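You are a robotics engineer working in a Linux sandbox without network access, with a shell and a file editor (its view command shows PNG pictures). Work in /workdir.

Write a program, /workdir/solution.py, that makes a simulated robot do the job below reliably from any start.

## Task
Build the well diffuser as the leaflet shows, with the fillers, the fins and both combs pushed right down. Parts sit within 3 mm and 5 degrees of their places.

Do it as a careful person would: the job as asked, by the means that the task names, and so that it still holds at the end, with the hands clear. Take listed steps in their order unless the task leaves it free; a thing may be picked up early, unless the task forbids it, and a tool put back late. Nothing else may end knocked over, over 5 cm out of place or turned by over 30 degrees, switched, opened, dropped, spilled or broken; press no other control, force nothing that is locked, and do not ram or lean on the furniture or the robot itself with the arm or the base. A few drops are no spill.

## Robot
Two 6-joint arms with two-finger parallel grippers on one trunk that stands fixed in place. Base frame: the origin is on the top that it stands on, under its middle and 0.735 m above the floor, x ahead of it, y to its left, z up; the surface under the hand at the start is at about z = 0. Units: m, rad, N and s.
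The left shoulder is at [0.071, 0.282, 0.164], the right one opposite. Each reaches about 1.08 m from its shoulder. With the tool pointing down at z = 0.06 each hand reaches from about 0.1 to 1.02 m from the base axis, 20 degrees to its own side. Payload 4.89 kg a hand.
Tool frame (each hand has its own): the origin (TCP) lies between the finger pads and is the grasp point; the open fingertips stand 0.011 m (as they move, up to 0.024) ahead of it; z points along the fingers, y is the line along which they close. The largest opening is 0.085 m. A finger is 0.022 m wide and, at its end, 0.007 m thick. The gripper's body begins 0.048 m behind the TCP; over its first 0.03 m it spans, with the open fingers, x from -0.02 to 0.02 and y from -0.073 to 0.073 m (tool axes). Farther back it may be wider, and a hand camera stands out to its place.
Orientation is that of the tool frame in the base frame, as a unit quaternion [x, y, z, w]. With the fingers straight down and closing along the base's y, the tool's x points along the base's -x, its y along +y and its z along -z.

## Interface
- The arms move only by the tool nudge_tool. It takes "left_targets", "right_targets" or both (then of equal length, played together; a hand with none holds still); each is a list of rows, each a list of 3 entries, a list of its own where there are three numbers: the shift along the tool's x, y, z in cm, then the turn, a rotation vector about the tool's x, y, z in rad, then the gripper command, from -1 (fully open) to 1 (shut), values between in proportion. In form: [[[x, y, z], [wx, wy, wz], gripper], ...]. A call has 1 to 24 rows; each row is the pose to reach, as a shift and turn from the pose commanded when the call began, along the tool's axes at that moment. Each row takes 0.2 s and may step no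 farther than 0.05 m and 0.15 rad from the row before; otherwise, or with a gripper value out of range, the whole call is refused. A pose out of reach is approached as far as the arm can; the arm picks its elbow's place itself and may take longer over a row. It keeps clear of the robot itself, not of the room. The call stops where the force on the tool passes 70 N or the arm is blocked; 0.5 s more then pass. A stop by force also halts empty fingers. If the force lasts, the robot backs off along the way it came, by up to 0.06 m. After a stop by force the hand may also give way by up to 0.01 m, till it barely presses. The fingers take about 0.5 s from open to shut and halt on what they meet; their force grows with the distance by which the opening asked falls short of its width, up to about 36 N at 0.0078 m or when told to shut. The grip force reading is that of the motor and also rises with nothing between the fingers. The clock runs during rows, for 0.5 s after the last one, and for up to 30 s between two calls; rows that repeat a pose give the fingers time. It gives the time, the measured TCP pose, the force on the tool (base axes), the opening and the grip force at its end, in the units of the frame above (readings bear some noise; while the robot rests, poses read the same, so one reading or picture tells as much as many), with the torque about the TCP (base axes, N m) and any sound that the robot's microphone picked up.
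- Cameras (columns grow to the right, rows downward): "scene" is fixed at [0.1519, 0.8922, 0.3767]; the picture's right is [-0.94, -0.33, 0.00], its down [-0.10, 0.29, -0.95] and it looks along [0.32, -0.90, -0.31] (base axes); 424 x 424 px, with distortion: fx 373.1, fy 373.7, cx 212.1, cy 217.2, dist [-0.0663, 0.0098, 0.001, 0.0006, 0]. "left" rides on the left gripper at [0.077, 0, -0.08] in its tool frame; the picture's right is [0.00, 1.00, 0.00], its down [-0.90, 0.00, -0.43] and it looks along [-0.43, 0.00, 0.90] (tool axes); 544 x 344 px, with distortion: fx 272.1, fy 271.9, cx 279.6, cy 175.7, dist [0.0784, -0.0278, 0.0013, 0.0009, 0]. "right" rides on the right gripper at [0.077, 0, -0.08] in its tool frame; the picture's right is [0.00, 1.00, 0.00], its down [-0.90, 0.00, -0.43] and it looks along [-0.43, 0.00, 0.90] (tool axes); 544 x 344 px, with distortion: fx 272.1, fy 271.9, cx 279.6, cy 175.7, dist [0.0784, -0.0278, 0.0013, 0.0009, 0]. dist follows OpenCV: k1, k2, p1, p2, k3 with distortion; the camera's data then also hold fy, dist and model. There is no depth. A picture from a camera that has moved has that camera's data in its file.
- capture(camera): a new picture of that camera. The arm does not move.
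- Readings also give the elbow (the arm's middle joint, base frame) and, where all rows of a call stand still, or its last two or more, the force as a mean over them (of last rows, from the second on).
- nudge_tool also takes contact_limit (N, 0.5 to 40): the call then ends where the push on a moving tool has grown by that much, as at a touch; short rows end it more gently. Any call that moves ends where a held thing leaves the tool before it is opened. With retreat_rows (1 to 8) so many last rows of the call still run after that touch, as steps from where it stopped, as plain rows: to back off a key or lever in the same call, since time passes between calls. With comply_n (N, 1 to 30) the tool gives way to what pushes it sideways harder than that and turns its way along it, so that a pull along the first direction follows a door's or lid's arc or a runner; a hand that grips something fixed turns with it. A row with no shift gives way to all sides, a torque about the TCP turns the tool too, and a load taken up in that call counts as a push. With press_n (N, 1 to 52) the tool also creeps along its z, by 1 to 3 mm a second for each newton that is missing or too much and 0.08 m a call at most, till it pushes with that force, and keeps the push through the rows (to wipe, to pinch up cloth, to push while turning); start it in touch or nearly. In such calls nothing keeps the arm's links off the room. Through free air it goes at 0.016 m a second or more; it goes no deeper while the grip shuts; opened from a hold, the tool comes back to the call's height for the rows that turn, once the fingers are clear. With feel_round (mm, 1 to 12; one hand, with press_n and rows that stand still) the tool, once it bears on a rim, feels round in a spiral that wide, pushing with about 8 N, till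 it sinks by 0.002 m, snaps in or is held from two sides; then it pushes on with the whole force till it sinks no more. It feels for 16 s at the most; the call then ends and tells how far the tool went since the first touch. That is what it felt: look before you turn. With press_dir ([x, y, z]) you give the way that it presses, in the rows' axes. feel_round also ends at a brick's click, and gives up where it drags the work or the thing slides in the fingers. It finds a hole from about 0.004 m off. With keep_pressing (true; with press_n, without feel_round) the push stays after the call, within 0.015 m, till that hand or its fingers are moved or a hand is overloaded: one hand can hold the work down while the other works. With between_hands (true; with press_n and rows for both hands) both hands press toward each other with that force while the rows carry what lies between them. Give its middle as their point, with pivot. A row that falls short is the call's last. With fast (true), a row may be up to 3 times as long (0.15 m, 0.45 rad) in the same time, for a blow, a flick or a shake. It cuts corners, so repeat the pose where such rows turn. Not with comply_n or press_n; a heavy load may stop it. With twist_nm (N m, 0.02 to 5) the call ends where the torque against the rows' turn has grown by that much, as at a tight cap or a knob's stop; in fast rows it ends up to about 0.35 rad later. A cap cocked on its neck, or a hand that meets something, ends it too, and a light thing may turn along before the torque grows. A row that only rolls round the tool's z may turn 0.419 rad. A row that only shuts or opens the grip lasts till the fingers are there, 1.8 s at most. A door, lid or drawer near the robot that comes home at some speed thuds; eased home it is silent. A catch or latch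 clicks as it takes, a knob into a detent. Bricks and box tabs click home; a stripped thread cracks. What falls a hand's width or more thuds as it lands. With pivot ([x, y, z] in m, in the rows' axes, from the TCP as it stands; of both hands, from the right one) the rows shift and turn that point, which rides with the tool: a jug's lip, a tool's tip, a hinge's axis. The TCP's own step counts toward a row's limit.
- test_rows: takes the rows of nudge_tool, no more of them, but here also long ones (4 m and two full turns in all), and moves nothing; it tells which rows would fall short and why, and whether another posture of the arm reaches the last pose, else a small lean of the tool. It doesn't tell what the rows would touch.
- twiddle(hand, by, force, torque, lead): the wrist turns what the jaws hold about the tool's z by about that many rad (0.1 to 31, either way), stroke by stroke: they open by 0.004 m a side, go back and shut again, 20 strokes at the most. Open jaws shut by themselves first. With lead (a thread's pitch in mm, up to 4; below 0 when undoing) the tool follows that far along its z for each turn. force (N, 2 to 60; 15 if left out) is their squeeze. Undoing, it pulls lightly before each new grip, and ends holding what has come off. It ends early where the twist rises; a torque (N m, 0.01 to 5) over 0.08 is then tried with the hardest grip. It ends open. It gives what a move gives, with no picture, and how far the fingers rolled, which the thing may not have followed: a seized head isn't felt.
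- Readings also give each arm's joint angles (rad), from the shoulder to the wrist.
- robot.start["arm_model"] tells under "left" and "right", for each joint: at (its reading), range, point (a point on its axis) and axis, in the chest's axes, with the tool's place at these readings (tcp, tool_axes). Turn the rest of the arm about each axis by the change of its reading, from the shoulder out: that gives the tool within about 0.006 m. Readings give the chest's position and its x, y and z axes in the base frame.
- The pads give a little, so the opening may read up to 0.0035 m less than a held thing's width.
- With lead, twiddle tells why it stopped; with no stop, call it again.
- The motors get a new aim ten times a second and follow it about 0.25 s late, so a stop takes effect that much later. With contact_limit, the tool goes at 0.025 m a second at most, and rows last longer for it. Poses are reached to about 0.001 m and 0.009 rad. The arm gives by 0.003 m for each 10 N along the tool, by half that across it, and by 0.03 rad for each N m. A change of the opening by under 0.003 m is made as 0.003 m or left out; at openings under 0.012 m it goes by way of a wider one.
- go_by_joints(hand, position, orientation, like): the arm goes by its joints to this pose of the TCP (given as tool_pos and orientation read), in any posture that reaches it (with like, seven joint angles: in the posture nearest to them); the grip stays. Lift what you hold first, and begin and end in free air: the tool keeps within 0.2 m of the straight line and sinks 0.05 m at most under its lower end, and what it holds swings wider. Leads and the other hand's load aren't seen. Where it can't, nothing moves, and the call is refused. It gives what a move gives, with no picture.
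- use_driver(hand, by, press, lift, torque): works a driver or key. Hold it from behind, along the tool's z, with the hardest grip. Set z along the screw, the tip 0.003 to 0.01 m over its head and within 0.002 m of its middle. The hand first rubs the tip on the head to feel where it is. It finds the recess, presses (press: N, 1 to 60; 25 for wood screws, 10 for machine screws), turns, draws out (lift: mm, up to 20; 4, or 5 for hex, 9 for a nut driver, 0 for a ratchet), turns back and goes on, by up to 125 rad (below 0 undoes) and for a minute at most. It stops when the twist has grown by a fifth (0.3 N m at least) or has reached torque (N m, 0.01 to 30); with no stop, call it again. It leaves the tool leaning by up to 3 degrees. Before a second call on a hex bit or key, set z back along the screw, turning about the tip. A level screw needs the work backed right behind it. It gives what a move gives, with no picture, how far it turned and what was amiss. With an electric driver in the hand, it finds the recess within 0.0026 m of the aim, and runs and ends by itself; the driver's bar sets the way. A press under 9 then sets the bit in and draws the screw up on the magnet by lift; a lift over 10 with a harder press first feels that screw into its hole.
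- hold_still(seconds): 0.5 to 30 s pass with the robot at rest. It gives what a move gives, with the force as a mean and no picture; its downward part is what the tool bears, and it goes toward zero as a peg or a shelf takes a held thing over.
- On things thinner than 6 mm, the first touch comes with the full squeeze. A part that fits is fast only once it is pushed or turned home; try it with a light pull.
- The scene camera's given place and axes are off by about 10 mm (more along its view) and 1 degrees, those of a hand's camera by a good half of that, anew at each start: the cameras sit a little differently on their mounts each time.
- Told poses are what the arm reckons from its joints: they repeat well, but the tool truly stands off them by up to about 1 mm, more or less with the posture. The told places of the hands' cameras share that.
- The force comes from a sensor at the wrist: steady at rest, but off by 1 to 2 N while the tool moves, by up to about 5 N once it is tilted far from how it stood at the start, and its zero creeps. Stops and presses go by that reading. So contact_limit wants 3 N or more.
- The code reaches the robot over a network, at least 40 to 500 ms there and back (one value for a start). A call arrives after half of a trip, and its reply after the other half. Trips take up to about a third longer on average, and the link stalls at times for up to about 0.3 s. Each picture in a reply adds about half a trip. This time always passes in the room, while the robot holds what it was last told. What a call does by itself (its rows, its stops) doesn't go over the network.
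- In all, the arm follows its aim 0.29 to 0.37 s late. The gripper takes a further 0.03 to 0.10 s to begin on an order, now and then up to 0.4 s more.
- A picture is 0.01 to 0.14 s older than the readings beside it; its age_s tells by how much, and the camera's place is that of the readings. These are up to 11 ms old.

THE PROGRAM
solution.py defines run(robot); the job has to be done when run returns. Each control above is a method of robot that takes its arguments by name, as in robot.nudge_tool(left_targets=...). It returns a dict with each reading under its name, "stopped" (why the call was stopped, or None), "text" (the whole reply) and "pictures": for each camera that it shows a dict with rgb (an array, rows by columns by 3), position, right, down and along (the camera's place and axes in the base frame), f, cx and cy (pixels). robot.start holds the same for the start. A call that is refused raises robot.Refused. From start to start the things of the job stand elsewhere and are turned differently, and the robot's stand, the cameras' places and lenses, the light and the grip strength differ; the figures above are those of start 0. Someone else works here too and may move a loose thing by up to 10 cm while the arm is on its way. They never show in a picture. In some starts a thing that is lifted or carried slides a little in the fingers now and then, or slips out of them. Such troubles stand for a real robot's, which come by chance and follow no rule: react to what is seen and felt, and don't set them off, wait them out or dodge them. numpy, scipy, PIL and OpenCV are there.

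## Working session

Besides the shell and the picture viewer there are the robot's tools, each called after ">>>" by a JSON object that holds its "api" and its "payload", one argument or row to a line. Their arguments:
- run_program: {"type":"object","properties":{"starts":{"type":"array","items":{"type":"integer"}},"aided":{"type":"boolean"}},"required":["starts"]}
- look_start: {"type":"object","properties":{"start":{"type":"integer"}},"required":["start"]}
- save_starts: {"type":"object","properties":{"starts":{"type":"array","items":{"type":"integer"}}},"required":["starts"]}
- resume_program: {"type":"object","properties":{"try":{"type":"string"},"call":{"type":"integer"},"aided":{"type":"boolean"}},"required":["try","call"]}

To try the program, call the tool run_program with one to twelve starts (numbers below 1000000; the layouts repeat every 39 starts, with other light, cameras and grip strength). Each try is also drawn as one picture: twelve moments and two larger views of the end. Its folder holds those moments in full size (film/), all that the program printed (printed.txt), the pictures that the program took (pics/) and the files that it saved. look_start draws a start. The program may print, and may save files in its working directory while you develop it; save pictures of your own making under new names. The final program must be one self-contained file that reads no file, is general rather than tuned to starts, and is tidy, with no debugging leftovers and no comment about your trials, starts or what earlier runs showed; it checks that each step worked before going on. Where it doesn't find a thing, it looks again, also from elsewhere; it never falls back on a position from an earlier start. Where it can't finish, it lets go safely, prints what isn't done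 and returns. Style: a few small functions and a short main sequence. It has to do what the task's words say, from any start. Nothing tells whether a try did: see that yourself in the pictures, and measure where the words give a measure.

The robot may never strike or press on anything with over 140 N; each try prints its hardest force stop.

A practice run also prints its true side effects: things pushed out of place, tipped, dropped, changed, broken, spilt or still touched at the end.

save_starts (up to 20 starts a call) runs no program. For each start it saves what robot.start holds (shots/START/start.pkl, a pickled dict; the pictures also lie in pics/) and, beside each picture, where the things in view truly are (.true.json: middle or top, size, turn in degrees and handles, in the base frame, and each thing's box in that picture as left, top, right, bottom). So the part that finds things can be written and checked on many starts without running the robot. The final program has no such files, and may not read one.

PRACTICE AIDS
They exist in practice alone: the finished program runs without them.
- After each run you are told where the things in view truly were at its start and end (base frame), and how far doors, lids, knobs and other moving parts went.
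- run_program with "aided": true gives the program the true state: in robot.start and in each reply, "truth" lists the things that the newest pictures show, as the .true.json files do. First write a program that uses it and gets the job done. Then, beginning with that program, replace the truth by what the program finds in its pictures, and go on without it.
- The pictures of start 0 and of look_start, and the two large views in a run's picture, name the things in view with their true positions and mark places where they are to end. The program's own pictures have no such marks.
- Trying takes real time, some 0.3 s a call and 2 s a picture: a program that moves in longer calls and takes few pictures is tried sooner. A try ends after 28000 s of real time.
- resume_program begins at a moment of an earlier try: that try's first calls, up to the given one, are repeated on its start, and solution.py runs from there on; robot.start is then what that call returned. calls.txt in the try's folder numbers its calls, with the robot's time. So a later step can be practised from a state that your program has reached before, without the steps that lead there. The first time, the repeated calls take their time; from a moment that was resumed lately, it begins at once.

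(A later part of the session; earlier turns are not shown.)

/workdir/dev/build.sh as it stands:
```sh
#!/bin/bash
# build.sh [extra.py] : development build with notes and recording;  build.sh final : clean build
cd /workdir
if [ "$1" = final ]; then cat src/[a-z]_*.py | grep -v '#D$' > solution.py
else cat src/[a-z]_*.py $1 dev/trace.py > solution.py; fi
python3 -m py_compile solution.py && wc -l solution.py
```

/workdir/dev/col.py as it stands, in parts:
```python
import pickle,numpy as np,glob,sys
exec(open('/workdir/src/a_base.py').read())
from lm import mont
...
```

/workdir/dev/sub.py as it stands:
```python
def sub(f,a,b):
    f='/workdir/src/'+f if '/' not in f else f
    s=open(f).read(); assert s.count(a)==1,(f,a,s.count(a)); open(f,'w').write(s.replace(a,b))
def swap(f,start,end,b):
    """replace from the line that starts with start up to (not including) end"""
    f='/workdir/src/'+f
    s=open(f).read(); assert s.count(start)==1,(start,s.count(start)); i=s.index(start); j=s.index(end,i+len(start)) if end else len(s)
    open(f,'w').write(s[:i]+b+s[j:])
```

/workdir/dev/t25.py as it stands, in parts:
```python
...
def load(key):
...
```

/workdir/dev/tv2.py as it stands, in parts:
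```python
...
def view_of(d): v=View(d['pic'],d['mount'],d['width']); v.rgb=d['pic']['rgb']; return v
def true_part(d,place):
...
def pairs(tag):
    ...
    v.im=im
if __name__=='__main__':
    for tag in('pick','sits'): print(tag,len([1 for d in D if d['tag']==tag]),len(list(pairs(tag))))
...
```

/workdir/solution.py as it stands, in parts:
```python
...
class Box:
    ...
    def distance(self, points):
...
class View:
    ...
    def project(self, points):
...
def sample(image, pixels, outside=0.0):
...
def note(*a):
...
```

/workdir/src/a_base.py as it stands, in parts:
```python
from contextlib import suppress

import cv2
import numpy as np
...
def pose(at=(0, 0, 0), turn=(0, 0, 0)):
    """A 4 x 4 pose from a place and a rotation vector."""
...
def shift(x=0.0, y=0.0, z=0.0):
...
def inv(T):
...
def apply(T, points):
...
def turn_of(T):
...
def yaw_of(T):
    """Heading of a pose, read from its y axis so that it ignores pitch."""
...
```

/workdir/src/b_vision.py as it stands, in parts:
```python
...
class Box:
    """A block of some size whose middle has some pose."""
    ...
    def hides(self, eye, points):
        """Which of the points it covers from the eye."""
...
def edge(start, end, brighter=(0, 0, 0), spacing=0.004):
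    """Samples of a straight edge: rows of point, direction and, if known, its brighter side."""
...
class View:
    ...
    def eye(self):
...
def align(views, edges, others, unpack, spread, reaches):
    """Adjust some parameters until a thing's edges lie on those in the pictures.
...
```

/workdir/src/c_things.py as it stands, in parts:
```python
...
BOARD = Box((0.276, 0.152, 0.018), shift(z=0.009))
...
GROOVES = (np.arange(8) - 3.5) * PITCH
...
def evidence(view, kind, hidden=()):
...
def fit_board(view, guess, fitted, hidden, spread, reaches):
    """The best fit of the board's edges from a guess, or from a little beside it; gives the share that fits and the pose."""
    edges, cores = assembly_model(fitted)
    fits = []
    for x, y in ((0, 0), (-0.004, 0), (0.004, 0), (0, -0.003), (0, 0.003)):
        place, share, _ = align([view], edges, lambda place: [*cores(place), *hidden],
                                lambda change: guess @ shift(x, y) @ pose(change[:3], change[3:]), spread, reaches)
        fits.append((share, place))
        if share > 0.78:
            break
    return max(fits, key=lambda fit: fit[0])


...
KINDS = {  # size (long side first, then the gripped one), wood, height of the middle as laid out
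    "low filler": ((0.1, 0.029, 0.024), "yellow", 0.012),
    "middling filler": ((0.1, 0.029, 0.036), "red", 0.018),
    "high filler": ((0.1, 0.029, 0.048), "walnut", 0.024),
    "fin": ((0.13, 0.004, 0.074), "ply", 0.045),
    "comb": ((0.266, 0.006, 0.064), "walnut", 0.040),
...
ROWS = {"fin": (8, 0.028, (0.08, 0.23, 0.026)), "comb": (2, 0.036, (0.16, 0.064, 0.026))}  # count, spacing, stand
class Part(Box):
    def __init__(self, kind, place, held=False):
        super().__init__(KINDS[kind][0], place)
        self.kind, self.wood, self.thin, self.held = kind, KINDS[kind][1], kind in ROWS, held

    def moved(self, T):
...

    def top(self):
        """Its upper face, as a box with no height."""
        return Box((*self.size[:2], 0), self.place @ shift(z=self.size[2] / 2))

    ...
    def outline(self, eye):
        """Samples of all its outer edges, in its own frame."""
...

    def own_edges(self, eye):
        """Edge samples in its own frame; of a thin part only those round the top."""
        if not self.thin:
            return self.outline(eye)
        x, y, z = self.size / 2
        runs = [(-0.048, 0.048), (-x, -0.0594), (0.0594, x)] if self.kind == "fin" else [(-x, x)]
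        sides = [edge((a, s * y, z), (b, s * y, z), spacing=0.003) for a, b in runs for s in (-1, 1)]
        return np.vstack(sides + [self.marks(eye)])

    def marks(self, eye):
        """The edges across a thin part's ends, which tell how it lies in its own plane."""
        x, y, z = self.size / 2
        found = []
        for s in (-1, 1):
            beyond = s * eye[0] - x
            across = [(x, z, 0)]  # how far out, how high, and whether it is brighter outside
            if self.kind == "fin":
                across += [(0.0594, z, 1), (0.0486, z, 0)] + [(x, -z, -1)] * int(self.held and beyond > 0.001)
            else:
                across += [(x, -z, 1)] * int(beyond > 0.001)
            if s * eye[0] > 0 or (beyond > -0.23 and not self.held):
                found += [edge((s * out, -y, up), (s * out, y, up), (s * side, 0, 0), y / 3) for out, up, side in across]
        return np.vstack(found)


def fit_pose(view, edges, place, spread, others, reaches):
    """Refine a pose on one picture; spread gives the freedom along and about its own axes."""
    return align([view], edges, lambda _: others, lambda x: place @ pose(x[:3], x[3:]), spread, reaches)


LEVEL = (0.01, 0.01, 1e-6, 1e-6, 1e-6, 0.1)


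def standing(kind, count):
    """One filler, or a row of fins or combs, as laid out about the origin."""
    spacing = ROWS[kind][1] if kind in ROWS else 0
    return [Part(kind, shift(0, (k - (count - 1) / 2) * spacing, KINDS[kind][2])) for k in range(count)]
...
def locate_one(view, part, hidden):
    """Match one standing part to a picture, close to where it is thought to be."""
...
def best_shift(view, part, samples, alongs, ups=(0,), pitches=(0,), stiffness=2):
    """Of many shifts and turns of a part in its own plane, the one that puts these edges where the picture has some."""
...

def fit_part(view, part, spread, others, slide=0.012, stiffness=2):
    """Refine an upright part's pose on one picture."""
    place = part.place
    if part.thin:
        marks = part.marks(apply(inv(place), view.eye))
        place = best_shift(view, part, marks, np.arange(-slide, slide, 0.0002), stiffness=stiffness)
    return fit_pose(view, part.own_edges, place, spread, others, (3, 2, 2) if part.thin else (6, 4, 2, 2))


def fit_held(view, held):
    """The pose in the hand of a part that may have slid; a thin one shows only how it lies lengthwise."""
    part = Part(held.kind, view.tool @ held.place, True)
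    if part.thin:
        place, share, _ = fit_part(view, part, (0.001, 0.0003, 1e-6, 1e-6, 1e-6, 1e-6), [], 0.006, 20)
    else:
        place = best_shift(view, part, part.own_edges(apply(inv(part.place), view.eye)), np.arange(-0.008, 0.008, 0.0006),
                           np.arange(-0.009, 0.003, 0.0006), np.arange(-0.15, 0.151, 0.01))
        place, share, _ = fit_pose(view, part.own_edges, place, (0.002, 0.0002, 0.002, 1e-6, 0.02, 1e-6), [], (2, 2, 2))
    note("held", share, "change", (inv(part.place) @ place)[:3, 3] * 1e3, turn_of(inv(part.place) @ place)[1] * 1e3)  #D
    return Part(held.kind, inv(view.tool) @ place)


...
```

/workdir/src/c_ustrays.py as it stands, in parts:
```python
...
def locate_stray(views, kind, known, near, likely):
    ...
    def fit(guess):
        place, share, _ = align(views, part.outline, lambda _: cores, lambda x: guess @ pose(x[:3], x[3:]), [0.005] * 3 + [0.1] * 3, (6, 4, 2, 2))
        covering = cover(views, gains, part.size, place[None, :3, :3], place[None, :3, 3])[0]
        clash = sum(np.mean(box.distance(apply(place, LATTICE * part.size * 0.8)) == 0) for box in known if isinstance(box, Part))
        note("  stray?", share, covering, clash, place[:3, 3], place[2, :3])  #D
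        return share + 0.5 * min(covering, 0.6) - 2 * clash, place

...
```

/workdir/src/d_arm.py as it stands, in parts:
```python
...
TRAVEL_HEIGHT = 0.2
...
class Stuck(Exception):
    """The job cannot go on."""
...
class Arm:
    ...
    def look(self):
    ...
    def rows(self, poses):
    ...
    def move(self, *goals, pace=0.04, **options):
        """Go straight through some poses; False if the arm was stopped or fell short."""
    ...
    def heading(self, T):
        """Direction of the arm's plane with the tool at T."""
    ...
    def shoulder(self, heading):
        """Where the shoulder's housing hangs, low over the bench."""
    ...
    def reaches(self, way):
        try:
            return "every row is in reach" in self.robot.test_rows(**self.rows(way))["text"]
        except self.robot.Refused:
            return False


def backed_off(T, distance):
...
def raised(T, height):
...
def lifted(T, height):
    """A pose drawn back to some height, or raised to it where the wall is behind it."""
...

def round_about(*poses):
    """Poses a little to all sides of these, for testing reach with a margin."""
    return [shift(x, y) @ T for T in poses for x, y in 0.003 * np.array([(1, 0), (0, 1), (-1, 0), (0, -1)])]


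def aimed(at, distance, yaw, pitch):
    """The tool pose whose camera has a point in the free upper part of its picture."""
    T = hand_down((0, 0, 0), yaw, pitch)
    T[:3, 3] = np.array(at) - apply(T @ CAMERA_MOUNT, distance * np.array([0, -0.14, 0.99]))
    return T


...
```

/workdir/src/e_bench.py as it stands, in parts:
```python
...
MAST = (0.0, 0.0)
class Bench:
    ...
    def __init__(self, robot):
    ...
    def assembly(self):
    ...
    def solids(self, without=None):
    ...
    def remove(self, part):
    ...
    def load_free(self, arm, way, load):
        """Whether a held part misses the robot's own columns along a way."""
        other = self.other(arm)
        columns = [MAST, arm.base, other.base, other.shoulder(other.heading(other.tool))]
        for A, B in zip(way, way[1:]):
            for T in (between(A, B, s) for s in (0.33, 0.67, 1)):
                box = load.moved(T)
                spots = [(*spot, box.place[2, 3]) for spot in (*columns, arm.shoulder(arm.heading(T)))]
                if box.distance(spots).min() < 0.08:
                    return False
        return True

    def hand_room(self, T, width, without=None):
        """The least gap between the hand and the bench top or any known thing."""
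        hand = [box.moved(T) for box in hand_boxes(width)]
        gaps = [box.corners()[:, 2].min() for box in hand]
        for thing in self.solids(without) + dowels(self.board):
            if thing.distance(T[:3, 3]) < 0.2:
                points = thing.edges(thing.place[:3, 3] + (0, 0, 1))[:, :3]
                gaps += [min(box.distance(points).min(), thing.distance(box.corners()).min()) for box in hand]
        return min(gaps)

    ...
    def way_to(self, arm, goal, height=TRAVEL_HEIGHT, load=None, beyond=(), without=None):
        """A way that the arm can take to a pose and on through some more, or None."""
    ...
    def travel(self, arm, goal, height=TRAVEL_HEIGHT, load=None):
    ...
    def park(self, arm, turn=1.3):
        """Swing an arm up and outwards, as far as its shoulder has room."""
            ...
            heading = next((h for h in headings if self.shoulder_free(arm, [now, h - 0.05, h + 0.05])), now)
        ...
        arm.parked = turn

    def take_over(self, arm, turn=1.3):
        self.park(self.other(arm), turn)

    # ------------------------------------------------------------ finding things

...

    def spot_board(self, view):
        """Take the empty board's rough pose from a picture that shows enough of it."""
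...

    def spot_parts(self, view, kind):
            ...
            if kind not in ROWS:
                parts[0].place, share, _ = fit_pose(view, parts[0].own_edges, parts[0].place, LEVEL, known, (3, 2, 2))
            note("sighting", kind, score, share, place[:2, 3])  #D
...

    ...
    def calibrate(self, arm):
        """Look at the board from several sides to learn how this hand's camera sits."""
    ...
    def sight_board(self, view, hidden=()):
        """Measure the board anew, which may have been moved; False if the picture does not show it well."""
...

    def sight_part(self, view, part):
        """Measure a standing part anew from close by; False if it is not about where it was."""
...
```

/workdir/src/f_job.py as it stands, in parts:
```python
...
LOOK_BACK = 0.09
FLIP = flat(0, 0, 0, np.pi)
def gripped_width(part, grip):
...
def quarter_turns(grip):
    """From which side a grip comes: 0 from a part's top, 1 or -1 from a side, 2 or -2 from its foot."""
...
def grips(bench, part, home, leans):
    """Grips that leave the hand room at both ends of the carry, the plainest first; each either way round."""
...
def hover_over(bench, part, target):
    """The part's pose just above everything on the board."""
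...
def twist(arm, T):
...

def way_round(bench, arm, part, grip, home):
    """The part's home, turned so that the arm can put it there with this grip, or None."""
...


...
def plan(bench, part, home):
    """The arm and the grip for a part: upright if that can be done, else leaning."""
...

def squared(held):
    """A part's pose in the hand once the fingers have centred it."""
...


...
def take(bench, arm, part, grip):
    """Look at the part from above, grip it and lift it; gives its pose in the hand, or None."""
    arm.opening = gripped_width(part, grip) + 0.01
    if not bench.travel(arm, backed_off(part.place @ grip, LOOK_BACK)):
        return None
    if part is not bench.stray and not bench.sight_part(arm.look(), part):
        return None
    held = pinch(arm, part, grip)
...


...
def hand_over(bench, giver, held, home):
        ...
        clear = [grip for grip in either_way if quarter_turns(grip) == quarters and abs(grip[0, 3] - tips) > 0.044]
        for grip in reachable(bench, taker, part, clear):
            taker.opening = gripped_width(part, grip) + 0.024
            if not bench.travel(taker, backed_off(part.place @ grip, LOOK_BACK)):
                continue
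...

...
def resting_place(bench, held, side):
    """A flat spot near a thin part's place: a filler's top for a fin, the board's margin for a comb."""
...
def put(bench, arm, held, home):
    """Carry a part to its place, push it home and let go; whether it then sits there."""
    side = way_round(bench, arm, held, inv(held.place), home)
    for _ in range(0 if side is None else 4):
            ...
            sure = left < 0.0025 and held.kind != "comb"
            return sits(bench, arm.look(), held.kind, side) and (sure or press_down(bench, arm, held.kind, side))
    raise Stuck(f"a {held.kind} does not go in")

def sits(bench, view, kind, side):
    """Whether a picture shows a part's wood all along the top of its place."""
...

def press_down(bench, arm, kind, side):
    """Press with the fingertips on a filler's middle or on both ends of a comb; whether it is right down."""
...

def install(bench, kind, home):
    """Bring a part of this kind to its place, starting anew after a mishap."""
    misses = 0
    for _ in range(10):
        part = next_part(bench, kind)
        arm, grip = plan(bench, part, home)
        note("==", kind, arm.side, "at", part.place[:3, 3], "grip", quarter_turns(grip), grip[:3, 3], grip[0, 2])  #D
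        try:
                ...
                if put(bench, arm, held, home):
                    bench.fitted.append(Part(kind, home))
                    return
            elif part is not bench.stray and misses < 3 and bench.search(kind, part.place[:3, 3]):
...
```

View /workdir/dev/m.png

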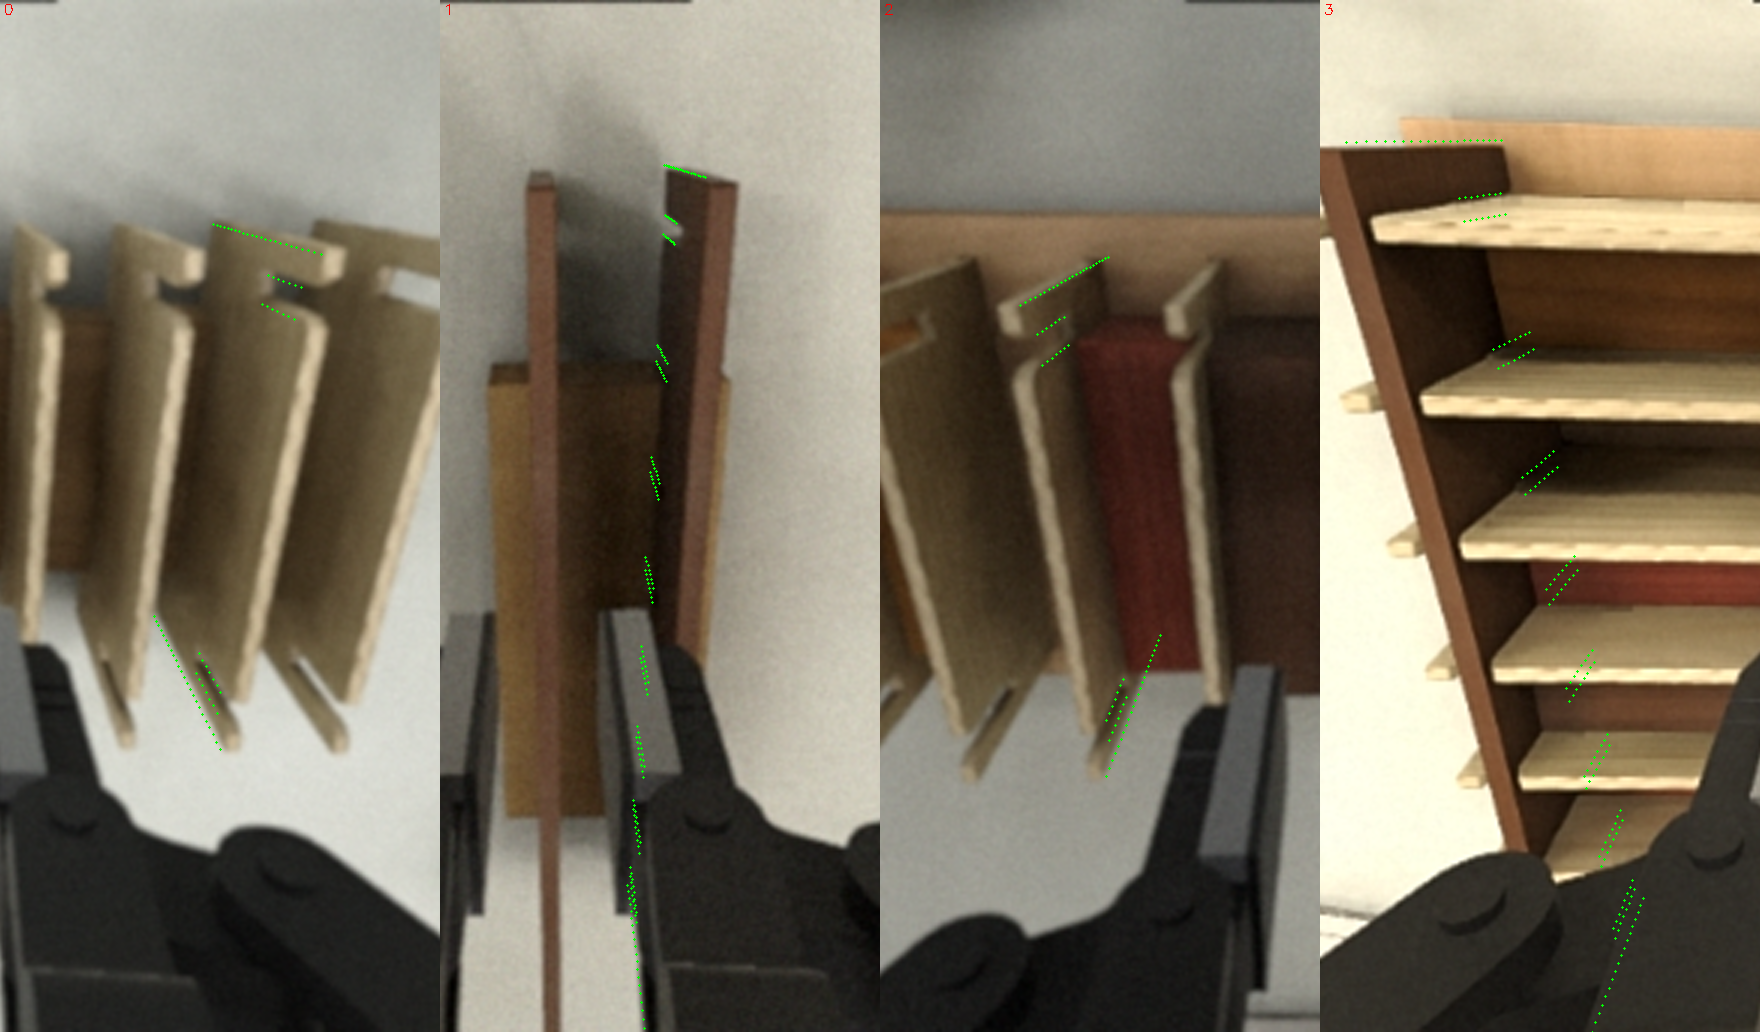

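```bash
cd /workdir/dev; cat > tv3.py <<'E'
from tv2 import *
def uprights(self, eye):
    x, y, z = self.size / 2
    if self.kind == "fin":
        walls = [(side * 0.054 + wall, 0.008, 0.031) for side in (-1, 1) for wall in (-0.0034, 0.0034)]
    else:
        walls = [(slot + wall, -0.026, -0.002) for slot in GROOVES for wall in (-0.0024, 0.0024)]
    found = []
    for k, (at, low, high) in enumerate([*walls, (x, -z, z), (-x, -z, z)]):
        outward = (-1) ** k     # the way that this wall faces
        seen = outward * (eye[0] - at) > 0
        face = np.sign(eye[1]) * y * (-1 if seen and abs(at) == x else 1)
        found.append(edge((at, face, low), (at, face, high), spacing=0.003))
    return np.vstack(found)
def top_edges(self):
    x, y, z = self.size / 2
    runs = [(-0.048, 0.048), (-x, -0.0594), (0.0594, x)] if self.kind == "fin" else [(-x, x)]
    return np.vstack([edge((a, s * y, z), (b, s * y, z), spacing=0.003) for a, b in runs for s in (-1, 1)])
def plate_edges(self, eye):
    return np.vstack([top_edges(self), uprights(self, eye)]) if abs(eye[1]) > 0.025 else top_edges(self)
def fit_plate(above, beside, part, hidden, others, fitted):
    score, place = locate_one(above, part, hidden)
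    change = inv(part.place) @ place
    foot = shift(z=-part.size[2] / 2)
    if fitted: place = part.place @ foot @ pose(turn=(-change[1, 3] / part.size[2], 0, 0)) @ inv(foot)
    else: place = place @ shift(-change[0, 3])
    marks = uprights(part, apply(inv(place), beside.eye))
    marks = marks[~np.any([box.hides(beside.eye, apply(place, marks[:, :3])) for box in others], 0)]
    place = best_shift(beside, Part(part.kind, place), marks, np.arange(-0.03, 0.03, 0.0004), *(((0, 0.005), (-0.075, 0, 0.075)) if fitted else ()), stiffness=1)
    first=place
    spread = (0.005, 0.002, 0.003, 0.03, 0.03, 0.01) if fitted else (0.005, 0.005, 1e-6, 1e-6, 1e-6, 0.05)
    place, share, loose = align([above, beside], lambda eye: plate_edges(part, eye), lambda _: others, lambda x: first @ pose(x[:3], x[3:]), spread, (3, 2, 2))
    return score, place, share, loose, first
if __name__=='__main__':
  rng=np.random.default_rng(0)
  for tag in sys.argv[1:]:
    R=[]
    for d,e,P in pairs(tag):
        above,beside=view_of(d),view_of(e); t=true_part(d,P)
        if t is None: continue
        asm=[BOARD.moved(e['board'])]+[Part(k,e['board']@p) for k,p in e['fitted']+[(e['kind'],e['place'])]*(tag=='sits')]
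        others=[b for b in asm+[Part(k,p) for k,p in e['loose']]+[Box(*s) for s in e['stands'].values()] if np.linalg.norm((b.place-P)[:3,3])>0.012 or not isinstance(b,Part) or not b.thin]
        G=P@shift(rng.uniform(-.02,.02),rng.normal()*.002) if tag=='pick' else P
        hidden=[] if tag=='sits' else asm
        score,place,share,loose,first=fit_plate(above,beside,Part(d['kind'],G),hidden,others,tag=='sits')
        err=apply(inv(place),t['centre'])*1e3; ch=inv(P)@place
        R.append([*err,share,score,ch[0,3]*1e3,ch[2,3]*1e3,turn_of(ch)[1]*1e3])
        if np.abs(err).max()>1.8 or share<0.5 or (tag=='sits' and (abs(ch[0,3])>.0018 or abs(turn_of(ch)[1])>0.02 or abs(ch[2,3])>.0018)): print(d['run'],d['kind'],d['call'],e['call'],np.array(R[-1]),'tilt',t['tilt'],'first',apply(inv(first),t['centre'])*1e3)
    R=np.array(R); print(tag,len(R),'mean',R.mean(0),'\nsd',R.std(0),'\nmin',R.min(0),'\nmax',R.max(0))
E
(python3 tv3.py pick > /tmp/a.txt &  python3 tv3.py sits > /tmp/b.txt; wait; cat /tmp/a.txt /tmp/b.txt | sed 's/  */ /g' | cut -c1-160 | head -70)
```

```text
pick 110 mean [-0.12 0.02 -0. 0.82 0.72 -0.15 0. -0. ] 
sd [0.69 0.49 0. 0.06 0.05 1.65 0. 0. ] 
min [-1.4 -0.95 -0. 0.61 0.57 -5.72 -0. -0. ] 
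max [1.24 1.29 0. 0.94 0.82 3.61 0. 0. ]
027_start0 fin 217 274 [ -2.22 0.38 -0.71 0.82 0.81 0.76 0.74 -10.64] tilt 0 first [-1.06 -0.28 0. ]
027_start0 fin 301 388 [ -2.29 0.24 0.78 0.88 0.67 0.65 -0.73 -20.93] tilt 0 first [-2.06 -0.53 0.01]
027_start0 fin 329 417 [ -2.15 0.05 -0.15 0.82 0.66 1.05 0.19 -18.25] tilt 0 first [-1.9 -0.67 0.01]
027_start0 fin 359 417 [ -1.62 -0.15 -0.73 0.83 0.7 0.95 0.76 -24.45] tilt 0 first [-0.65 -0.94 -0. ]
027_start0 comb 450 490 [-1.42 -0.65 2.02 0.89 0.83 0.29 -2.01 2.32] tilt 0 first [-1.93 -0.5 0. ]
027_start8 fin 435 494 [ 0.16 0.98 0.6 0.82 0.68 -0.52 -0.55 22.56] tilt 2 first [-0.35 0.85 0.06]
027_start8 fin 463 552 [ 0.93 1.15 -2.55 0.59 0.67 -0.98 2.56 10.49] tilt 2 first [0.33 0.17 0.01]
027_start8 fin 494 581 [-2. -1.42 -0.04 0.91 0.62 2.64 0.09 -4.36] tilt 0 first [-0.95 -0.36 -0. ]
027_start8 fin 523 611 [ -2.69 -1.2 -0.32 0.92 0.6 2.92 0.39 -15.75] tilt 0 first [-1.36 -0.33 -0. ]
027_start8 fin 552 611 [ -2.4 -0.2 0.5 0.88 0.73 1.84 -0.47 -11.87] tilt 0 first [-2.16 0.35 0. ]
028_start10 fin 337 395 [ -2.02 -1.71 -0.24 0.94 0.61 1.36 0.3 -15.9 ] tilt 0 first [-1.46 -0.98 0. ]
028_start11 fin 250 336 [ -0.16 0.42 2.02 0.53 0.86 -0.14 -2. -11.1 ] tilt 2 first [ 0.08 -0.26 0. ]
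028_start5 fin 197 256 [ 1.36 -0.2 -0.62 0.82 0.77 -1.37 0.65 22.44] tilt 0 first [0.38 0.75 0. ]
028_start5 fin 256 329 [ 1.19 -0.52 0.36 0.83 0.74 -0.72 -0.33 22.64] tilt 0 first [ 0.47 -0.26 -0. ]
033_start1 fin 235 297 [-1.82 0.21 0.57 0.84 0.75 0.74 -0.56 -5.3 ] tilt 0 first [-1.88 0.32 -0. ]
033_start15 fin 276 336 [ 12.46 -1.32 -1.11 0.69 0.77 -12.5 1.08 -8.85] tilt 0 first [13.52 0.56 -1.02]
033_start15 fin 307 366 [ 15.32 0.57 -0.03 0.76 0.73 -15.13 0.08 3.83] tilt 0 first [15.39 0.9 -0. ]
033_start15 fin 336 430 [-0.05 1.46 -1.92 0.73 0.73 0.07 2.01 -6.19] tilt 2 first [-0.37 0.44 0.04]
033_start15 fin 430 497 [ 14.37 1.12 -0.6 0.72 0.76 -14.82 0.46 -10.47] tilt 0 first [14.77 0.67 -0. ]
033_start2 fin 243 364 [ -0.41 1.1 7.2 0.72 0.79 18.42 -1.1 -100.43] tilt 5 first [0.54 0.68 5.97]
033_start2 fin 286 407 [ 39.44 -0.38 7.2 0.51 0.74 -15.99 -0.53 16.83] tilt 6 first [39.16 0.54 6. ]
033_start2 fin 327 450 [ 24.63 1.36 5.71 0.58 0.75 -13.66 -0.91 -9.43] tilt 5 first [25.32 0.49 5. ]
033_start2 fin 364 450 [ 10.85 -0.27 0.27 0.83 0.7 1.54 4.92 -75.66] tilt 5 first [10.76 0.59 5.21]
033_start20 fin 217 275 [-3.1 -1.21 -2.01 0.8 0.79 2.1 2.06 -4.93] tilt 0 first [-2.99 -0.68 0. ]
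033_start20 fin 246 306 [ 0.04 -0.35 -2.1 0.85 0.76 -0.72 2.11 -2.1 ] tilt 0 first [ 0.13 -0.35 0.01]
033_start20 fin 275 335 [ -2.53 -1.98 -0.97 0.77 0.71 1.34 1.15 -40. ] tilt 0 first [-2.36 -0.79 0. ]
033_start20 comb 462 508 [-0.11 -0.58 -1.97 0.9 0.8 0.09 1.97 3.8 ] tilt 0 first [-0.03 -0.5 -0. ]
033_start22 fin 193 250 [-1.37 -0.08 0.18 0.86 0.7 2.08 -0.18 -6.17] tilt 0 first [ 1.1 -1. -0. ]
033_start8 fin 254 315 [-2.3 0.71 -0.38 0.84 0.72 1.34 0.36 10.81] tilt 0 first [-0.96 0.23 -0.07]
sits 125 mean [ 0.59 -0.02 -0.05 0.84 0.74 -0.19 0.24 -5.21] 
sd [ 4.89 0.73 1.27 0.07 0.06 3.43 0.83 14.79] 
min [ -3.1 -1.98 -2.55 0.51 0.6 -15.99 -2.01 -100.43] 
max [39.44 1.52 7.2 0.96 0.86 18.42 4.92 22.64]
```

```bash
cd /workdir/dev; cat > tv4.py <<'E'
from tv3 import *
rng=np.random.default_rng(0); R=[]
def check(above,beside,part,others):
    score, place = locate_one(above, part, [])
    change = inv(part.place) @ place
    foot = shift(z=-part.size[2] / 2)
    first = part.place @ foot @ pose(turn=(-change[1, 3] / part.size[2], 0, 0)) @ inv(foot)
    place, share, _ = align([above, beside], lambda eye: plate_edges(part, eye), lambda _: others, lambda x: first @ pose(x[:3], x[3:]), (0.005, 0.002, 0.003, 0.03, 0.03, 0.01), (3, 2, 2))
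    _,up,_=align([beside], lambda eye: uprights(part, eye), lambda _: others, lambda x: place @ pose(x[:3], x[3:]), [1e-6]*6, (2,))
    ch=inv(part.place)@place
    ends=apply(ch,[(s*part.size[0]/2,0,0) for s in(-1,1)])
    return share,up,abs(ch[0,3])*1e3,np.abs(ends[:,2]).max()*1e3
for k,(d,e,P) in enumerate(pairs('sits')):
    if k%2!=int(sys.argv[1]): continue
    above,beside=view_of(d),view_of(e); t=true_part(d,P)
    asm=[BOARD.moved(e['board'])]+[Part(k,e['board']@p) for k,p in e['fitted']+[(e['kind'],e['place'])]]
    others=[b for b in asm if np.linalg.norm((b.place-P)[:3,3])>0.012 or not isinstance(b,Part) or not b.thin]
    bad=d['run']=='033_start2'
    R.append((bad,*check(above,beside,Part(d['kind'],P),others)))
    if not bad and d['kind']=='fin':
        s=rng.choice([-1,1]); W=P@inv(shift(s*(rng.uniform(0.002,0.02)-0.003),0,0.005)@pose(turn=(0,-s*0.077,0)))
        R.append((2,*check(above,beside,Part(d['kind'],W),others)))
pickle.dump(R,open(f'/tmp/r{sys.argv[1]}.pkl','wb'))
E
(python3 tv4.py 0 & python3 tv4.py 1; wait); python3 -c "
import pickle,numpy as np
np.set_printoptions(precision=2,suppress=True,linewidth=200)
R=np.array(pickle.load(open('/tmp/r0.pkl','rb'))+pickle.load(open('/tmp/r1.pkl','rb')))
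for k in (0,2): print(k,'\n',np.percentile(R[R[:,0]==k][:,1:],[0,2,10,50,90,98,100],axis=0).T)
print(R[R[:,0]==1])
for up in (0.3,0.4,0.5):
  for x,z in ((3,4),(3.5,5),(4,6)):
    ok=(R[:,2]>up)&(R[:,3]<x)&(R[:,4]<z); print(up,x,z,[ (int(ok[R[:,0]==k].sum()),int((R[:,0]==k).sum())) for k in (0,1,2)])
"
```

```text
0 
 [[0.57 0.72 0.8  0.85 0.91 0.94 0.96]
 [0.54 0.56 0.63 0.75 0.93 1.   1.  ]
 [0.01 0.03 0.07 0.5  1.23 1.73 2.06]
 [0.15 0.2  0.41 0.91 2.17 2.62 3.32]]
2 
 [[ 0.39  0.48  0.51  0.61  0.78  0.86  0.88]
 [ 0.04  0.18  0.28  0.4   0.69  0.86  0.9 ]
 [ 0.01  0.04  0.2   1.09  2.69  3.9   5.52]
 [ 0.33  1.14  2.47  5.57  9.13 10.64 11.51]]
[[1.   0.6  0.44 2.09 0.48]
 [1.   0.82 0.58 1.7  9.45]
 [1.   0.51 0.31 2.39 1.  ]
 [1.   0.76 0.35 3.16 8.05]]
0.3 3 4 [(121, 121), (2, 4), (25, 110)]
0.3 3.5 5 [(121, 121), (2, 4), (34, 110)]
0.3 4 6 [(121, 121), (2, 4), (52, 110)]
0.4 3 4 [(121, 121), (1, 4), (9, 110)]
0.4 3.5 5 [(121, 121), (1, 4), (14, 110)]
0.4 4 6 [(121, 121), (1, 4), (26, 110)]
0.5 3 4 [(121, 121), (0, 4), (5, 110)]
0.5 3.5 5 [(121, 121), (0, 4), (9, 110)]
0.5 4 6 [(121, 121), (0, 4), (17, 110)]
```

```bash
cd /workdir/dev; cat > e1.py <<'E'
from sub import *
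# ---- parts
swap('c_things.py','    def __init__(self, kind, place, held=False):','    def top(self)','''    def __init__(self, kind, place):
        super().__init__(KINDS[kind][0], place)
        self.kind, self.wood, self.thin = kind, KINDS[kind][1], kind in ROWS

    def moved(self, T):
        return Part(self.kind, T @ self.place)

''')
swap('c_things.py','    def own_edges(','LEVEL = ','''    def own_edges(self, eye):
        """The edges that show well, in its own frame: of a thin part those along its top and, from the side, its uprights."""
        if not self.thin:
            return self.outline(eye)
        x, y, z = self.size / 2
        runs = [(-0.048, 0.048), (-x, -0.0594), (0.0594, x)] if self.kind == "fin" else [(-x, x)]
        sides = [edge((a, s * y, z), (b, s * y, z), spacing=0.003) for a, b in runs for s in (-1, 1)]
        return np.vstack(sides + [self.uprights(eye)] * int(abs(eye[1]) > 0.025))

    def uprights(self, eye):
        """The ends of a thin part and the walls of its notches."""
        x, y, z = self.size / 2
        face = np.sign(eye[1]) * y
        if self.kind == "fin":
            walls = [(notch + wall, face, 0.008, 0.031) for notch in (-0.054, 0.054) for wall in (-0.0034, 0.0034)]
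        else:
            walls = [(slot + wall, face, -0.026, -0.002) for slot in GROOVES for wall in (-0.0024, 0.0024)]
        ends = [(s * x, -face if s * eye[0] > x else face, -z, z) for s in (-1, 1)]
        return np.vstack([edge((at, aside, low), (at, aside, high), spacing=0.003) for at, aside, low, high in walls + ends])

    def marks(self, eye):
        """The short edges across the nearer end of a thin part that is seen edge-on."""
        x, y, z = self.size / 2
        across = [(x, z, 0)]  # how far out, how high, and whether it is brighter outside
        across += [(0.0594, z, 1), (0.0486, z, 0)] * (self.kind == "fin")
        across += [(x, -z, -1 if self.kind == "fin" else 1)] * int(abs(eye[0]) > x + 0.001)
        s = np.sign(eye[0])
        return np.vstack([edge((s * out, -y, up), (s * out, y, up), (s * side, 0, 0), y / 3) for out, up, side in across])


def fit_pose(views, edges, place, spread, others, reaches):
    """Refine a pose on some pictures; spread gives the freedom along and about its own axes."""
    return align(views, edges, lambda _: others, lambda x: place @ pose(x[:3], x[3:]), spread, reaches)


''')
sub('c_things.py','''        place, share, _ = align([view], edges, lambda place: [*cores(place), *hidden],''','''        place, share, _ = align([view], edges, lambda place: [*cores(place), *hidden],''')
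swap('c_things.py','def fit_part(','    note("held"','''def ends_fit(view, part, place, others):
    """Whether a picture from the side shows a thin part's ends and notches where a pose has them."""
    share = fit_pose([view], part.uprights, place, [1e-6] * 6, others, (2,))[1]
    note("  ends", share)  #D
    return share > 0.47


def fit_standing(above, beside, part, hidden, others):
    """The pose of a loose part from close by, or None if it is not about where it was."""
    score, place = locate_one(above, part, hidden)
    if part.thin:
        place = place @ shift(-(inv(part.place) @ place)[0, 3])
        samples = part.uprights(apply(inv(place), beside.eye))
        samples = samples[~np.any([box.hides(beside.eye, apply(place, samples[:, :3])) for box in others], 0)]
        place = best_shift(beside, Part(part.kind, place), samples, np.arange(-0.03, 0.03, 0.0004), stiffness=1)
    views, reaches = ([above, beside], (3, 2, 2)) if part.thin else ([above], (6, 4, 2, 2))
    place, share, loose = fit_pose(views, part.own_edges, place, LEVEL, others, reaches)
    note("part", part.kind, score, share, loose[[0, 1, 5]] * 1e3, (inv(part.place) @ place)[:2, 3] * 1e3, yaw_of(inv(part.place) @ place) * 1e3)  #D
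    good = score > 0.5 and share > 0.55 and loose[0] < 0.002 and (not part.thin or ends_fit(beside, part, place, others))
    return place if good else None


def seated(above, beside, part, others):
    """Whether two pictures show a thin part level in its place; a fin may lean in its groove."""
    aside = (inv(part.place) @ locate_one(above, part, [])[1])[1, 3]
    foot = shift(z=-part.size[2] / 2)
    leaning = part.place @ foot @ pose(turn=(-aside / part.size[2], 0, 0)) @ inv(foot)
    place = fit_pose([above, beside], part.own_edges, leaning, (0.005, 0.002, 0.003, 0.03, 0.03, 0.01), others, (3, 2, 2))[0]
    ends = apply(inv(part.place) @ place, [(s * part.size[0] / 2, 0, 0) for s in (-1, 1)])
    note("  seated", ends.mean(0)[0] * 1e3, ends[:, 2] * 1e3)  #D
    return abs(ends[:, 0].mean()) < 0.003 and np.abs(ends[:, 2]).max() < 0.004 and ends_fit(beside, part, place, others)


def fit_held(view, held):
    """The pose in the hand of a part that may have slid; a thin one shows only how it lies lengthwise."""
    part = held.moved(view.tool)
    eye = apply(inv(part.place), view.eye)
    if part.thin:
        samples = np.vstack([part.own_edges(eye), part.marks(eye)])
        place = best_shift(view, part, part.marks(eye), np.arange(-0.004, 0.004, 0.0002), stiffness=20)
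        place, share, _ = fit_pose([view], lambda _: samples, place, (0.001, 0.0003, 1e-6, 1e-6, 1e-6, 1e-6), [], (3, 2, 2))
    else:
        place = best_shift(view, part, part.outline(eye), np.arange(-0.008, 0.008, 0.0006),
                           np.arange(-0.009, 0.003, 0.0006), np.arange(-0.15, 0.151, 0.01))
        place, share, _ = fit_pose([view], part.outline, place, (0.002, 0.0002, 0.002, 1e-6, 0.02, 1e-6), [], (2, 2, 2))
''')
sub('c_ustrays.py','''align(views, part.outline, lambda _: cores, lambda x: guess @ pose(x[:3], x[3:]), [0.005] * 3 + [0.1] * 3, (6, 4, 2, 2))''','''fit_pose(views, part.outline, guess, [0.005] * 3 + [0.1] * 3, cores, (6, 4, 2, 2))''')
# ---- bench
sub('e_bench.py','fit_pose(view, parts[0].own_edges','fit_pose([view], parts[0].outline')
swap('e_bench.py','    def sight_part(',None,'''    def sight_part(self, arm, part):
        """Measure anew a standing part under the hand; False if it is not about where it was."""
        above = arm.look()
        for beside in self.side_views(arm) if part.thin else [None]:
            place = fit_standing(above, beside, part, self.assembly(), self.solids(part))
            if place is not None:
                part.place = place
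                return True
        return False

    def sits(self, arm, kind, side):
        """Whether a part under the hand is seen in its place."""
        above = arm.look()
        leans(above)  #D
        self.sight_board(above, [Part(kind, self.board @ side)])
        part = Part(kind, self.board @ side)
        if part.thin:
            return any(seated(above, beside, part, self.assembly()) for beside in self.side_views(arm))
        top = [[(x, y, part.size[2] / 2) for x in np.linspace(-0.036, 0.036, 40)] for y in (-0.004, 0.004)]
        found = sample(evidence(above, part.wood), above.project(apply(part.place, top)), 0.5)
        note("check", np.sum(found > 0.5), np.sum(found < 0.5))  #D
        return np.sum(found > 0.5) > 1.5 * np.sum(found < 0.5) + 8
''')
sub('e_bench.py','''    def spot_board(''','''    def side_views(self, arm):
        """Pictures from either side of where the hand is, to which it comes back each time."""
        above = arm.aim
        for way in (1, -1):
            if self.travel(arm, above @ shift(y=0.08 * way), 0):
                view = arm.look()
                arm.move(above)
                yield view

    def spot_board(''')
swap('e_bench.py','        other = self.other(arm)\n        columns','    def hand_room','''        other = self.other(arm)
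        for A, B in zip(way, way[1:]):
            for T in (between(A, B, s) for s in (0, 0.33, 0.67, 1)):
                box = load.moved(T)
                columns = MAST, arm.base, other.base, arm.shoulder(arm.heading(T)), other.shoulder(other.heading(other.tool))
                if np.any(box.distance([(*spot, box.place[2, 3]) for spot in columns]) < (0.05, 0.08, 0.08, 0.075, 0.075)):
                    return False
        return True

''')
# ---- arm
swap('d_arm.py','def round_about(','def aimed(','''def round_about(low, high):
    """A way up and down between two poses, a little to all sides of them, for testing reach with a margin."""
    sides = 0.006 * np.array([(1, 0), (0, 1), (-1, 0), (0, -1)])
    return [shift(x, y) @ T for k, (x, y) in enumerate(sides) for T in (low, high)[::(-1) ** k]]


''')
# ---- job
swap('f_job.py','def way_round(','def squared(','''def way_round(bench, arm, held, home):
    """The part's home, turned so that the arm can put it there as it holds it, or None."""
    grip = inv(held.place)
    for side in sorted((home, home @ FLIP), key=lambda side: twist(arm, bench.board @ side @ grip)):
        goal = bench.board @ side @ grip
        first = bench.board @ resting_place(bench, held, side) @ grip if held.thin else goal
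        beyond = [raised(first, LOOK_BACK), first, *round_about(goal, raised(goal, LOOK_BACK))]
        if bench.load_free(arm, beyond, held) and bench.way_to(arm, hover_over(bench, held, bench.board @ side) @ grip, beyond=beyond):
            return side
    return None


def reachable(bench, arm, part, some_grips, slack=0.01):
    """Those grips at which the arm can take and lift the part, the least twisted first."""
    for grip in sorted(some_grips, key=lambda grip: twist(arm, part.place @ grip)):
        goal, arm.opening = part.place @ grip, gripped_width(part, grip) + slack
        if (bench.load_free(arm, [goal, lifted(goal, TRAVEL_HEIGHT)], part.moved(inv(goal)))
                and bench.way_to(arm, backed_off(goal, LOOK_BACK), beyond=round_about(goal, raised(goal, 0.07)), without=part)):
            yield grip


def plans(bench, part, home):
    """Arms and grips that can bring a part home: upright if that can be done, else leaning."""
    arms = sorted(bench.arms, key=lambda arm: max(np.linalg.norm(arm.base - T[:2, 3]) for T in (part.place, bench.board))
                  + np.linalg.norm(arm.base - part.place[:2, 3]))
    for arm, leans in [(arms[0], (0, 0.25, 0.5)), (arms[1], (0, 0.25)), (arms[0], (0.75, -0.25)), (arms[1], (0.5, -0.25))]:
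        if np.linalg.norm(arm.base - part.place[:2, 3]) < 1 and bench.calibrate(arm):
            bench.take_over(arm, part)
            for either_way in grips(bench, part, home, leans):
                for grip in reachable(bench, arm, part, either_way):
                    if quarter_turns(grip) or way_round(bench, arm, Part(part.kind, inv(grip)), home) is not None:
                        yield arm, grip


''')
swap('e_bench.py','    def take_over(','    # ------------------------------------------------------------ finding','''    def take_over(self, arm, part=None):
        """Park the other arm, and farther round if a part stands at its foot."""
        other = self.other(arm)
        self.park(other, 2.4 if part and part.distance((*other.base, part.place[2, 3])) < 0.22 else 1.3)

''')
sub('f_job.py','''        for grip in reachable(bench, taker, part, clear):
            taker.opening = gripped_width(part, grip) + 0.024
''','''        for grip in reachable(bench, taker, part, clear, 0.024):
''')
sub('f_job.py','''    arm.opening = gripped_width(part, grip) + 0.01
    if not bench.travel(arm, backed_off(part.place @ grip, LOOK_BACK)):
        return None
    if part is not bench.stray and not bench.sight_part(arm.look(), part):
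        return None''','''    bench.take_over(arm, part)
    arm.opening = gripped_width(part, grip) + 0.01
    if not bench.travel(arm, backed_off(part.place @ grip, LOOK_BACK)):
        return None
    if part is not bench.stray and not bench.sight_part(arm, part):
        return None''')
sub('f_job.py','way_round(bench, arm, held, inv(held.place), home)','way_round(bench, arm, held, home)')
sub('f_job.py','sits(bench, arm.look(), held.kind, side)','bench.sits(arm, held.kind, side)')
swap('f_job.py','def sits(','def press_down','')
sub('f_job.py','''        arm, grip = plan(bench, part, home)
''','''        if at_home(part, bench.board @ home):
            bench.remove(part)
            return
        choices = list(islice(plans(bench, part, home), misses + 1))
        if not choices:
            raise Stuck(f"the {kind} is out of reach")
        arm, grip = choices[-1]
''')
sub('f_job.py','''                    bench.fitted.append(Part(kind, home))
                    return''','''                    return''')
sub('f_job.py','''            install(bench, kind, home)
''','''            install(bench, kind, home)
            bench.fitted.append(Part(kind, home))
''')
sub('f_job.py','''def install(''','''def at_home(part, place):
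    """Whether a part that was found after a mishap sits in its place after all."""
    off = inv(place) @ part.place
    return np.all(np.abs(off[:3, 3]) < (0.002, 0.0035, 0.0012)) and min(abs(off[0, 0]), off[2, 2]) > 0.9965


def install(''')
sub('a_base.py','from contextlib import suppress\n','from contextlib import suppress\nfrom itertools import islice\n')
E
python3 e1.py && ./build.sh; sed -i "s/grep -c '\\\\] check'/grep -c '\\\\] leans'/" s.sh; cat s.sh; python3 -m pyflakes ../solution.py 2>/dev/null | head
```

```text
1584 solution.py
#!/bin/bash
# s.sh N : short digest of all runs of batch N
for d in /workdir/runs/$1_*/; do echo "$(basename $d): $(grep -c '\] leans' $d/notes.txt) checks, $(wc -l < $d/calls.txt) calls; $(tr '\n' ' ' < $d/printed.txt | tail -c 200)"; done
```

```bash
cd /workdir/dev; python3 - <<'E'
from sub import *
sub('d_arm.py','test_rows(**self.rows(way))','test_rows(**self.rows(way[-24:]))')
E
./build.sh
```

```text
1584 solution.py
```

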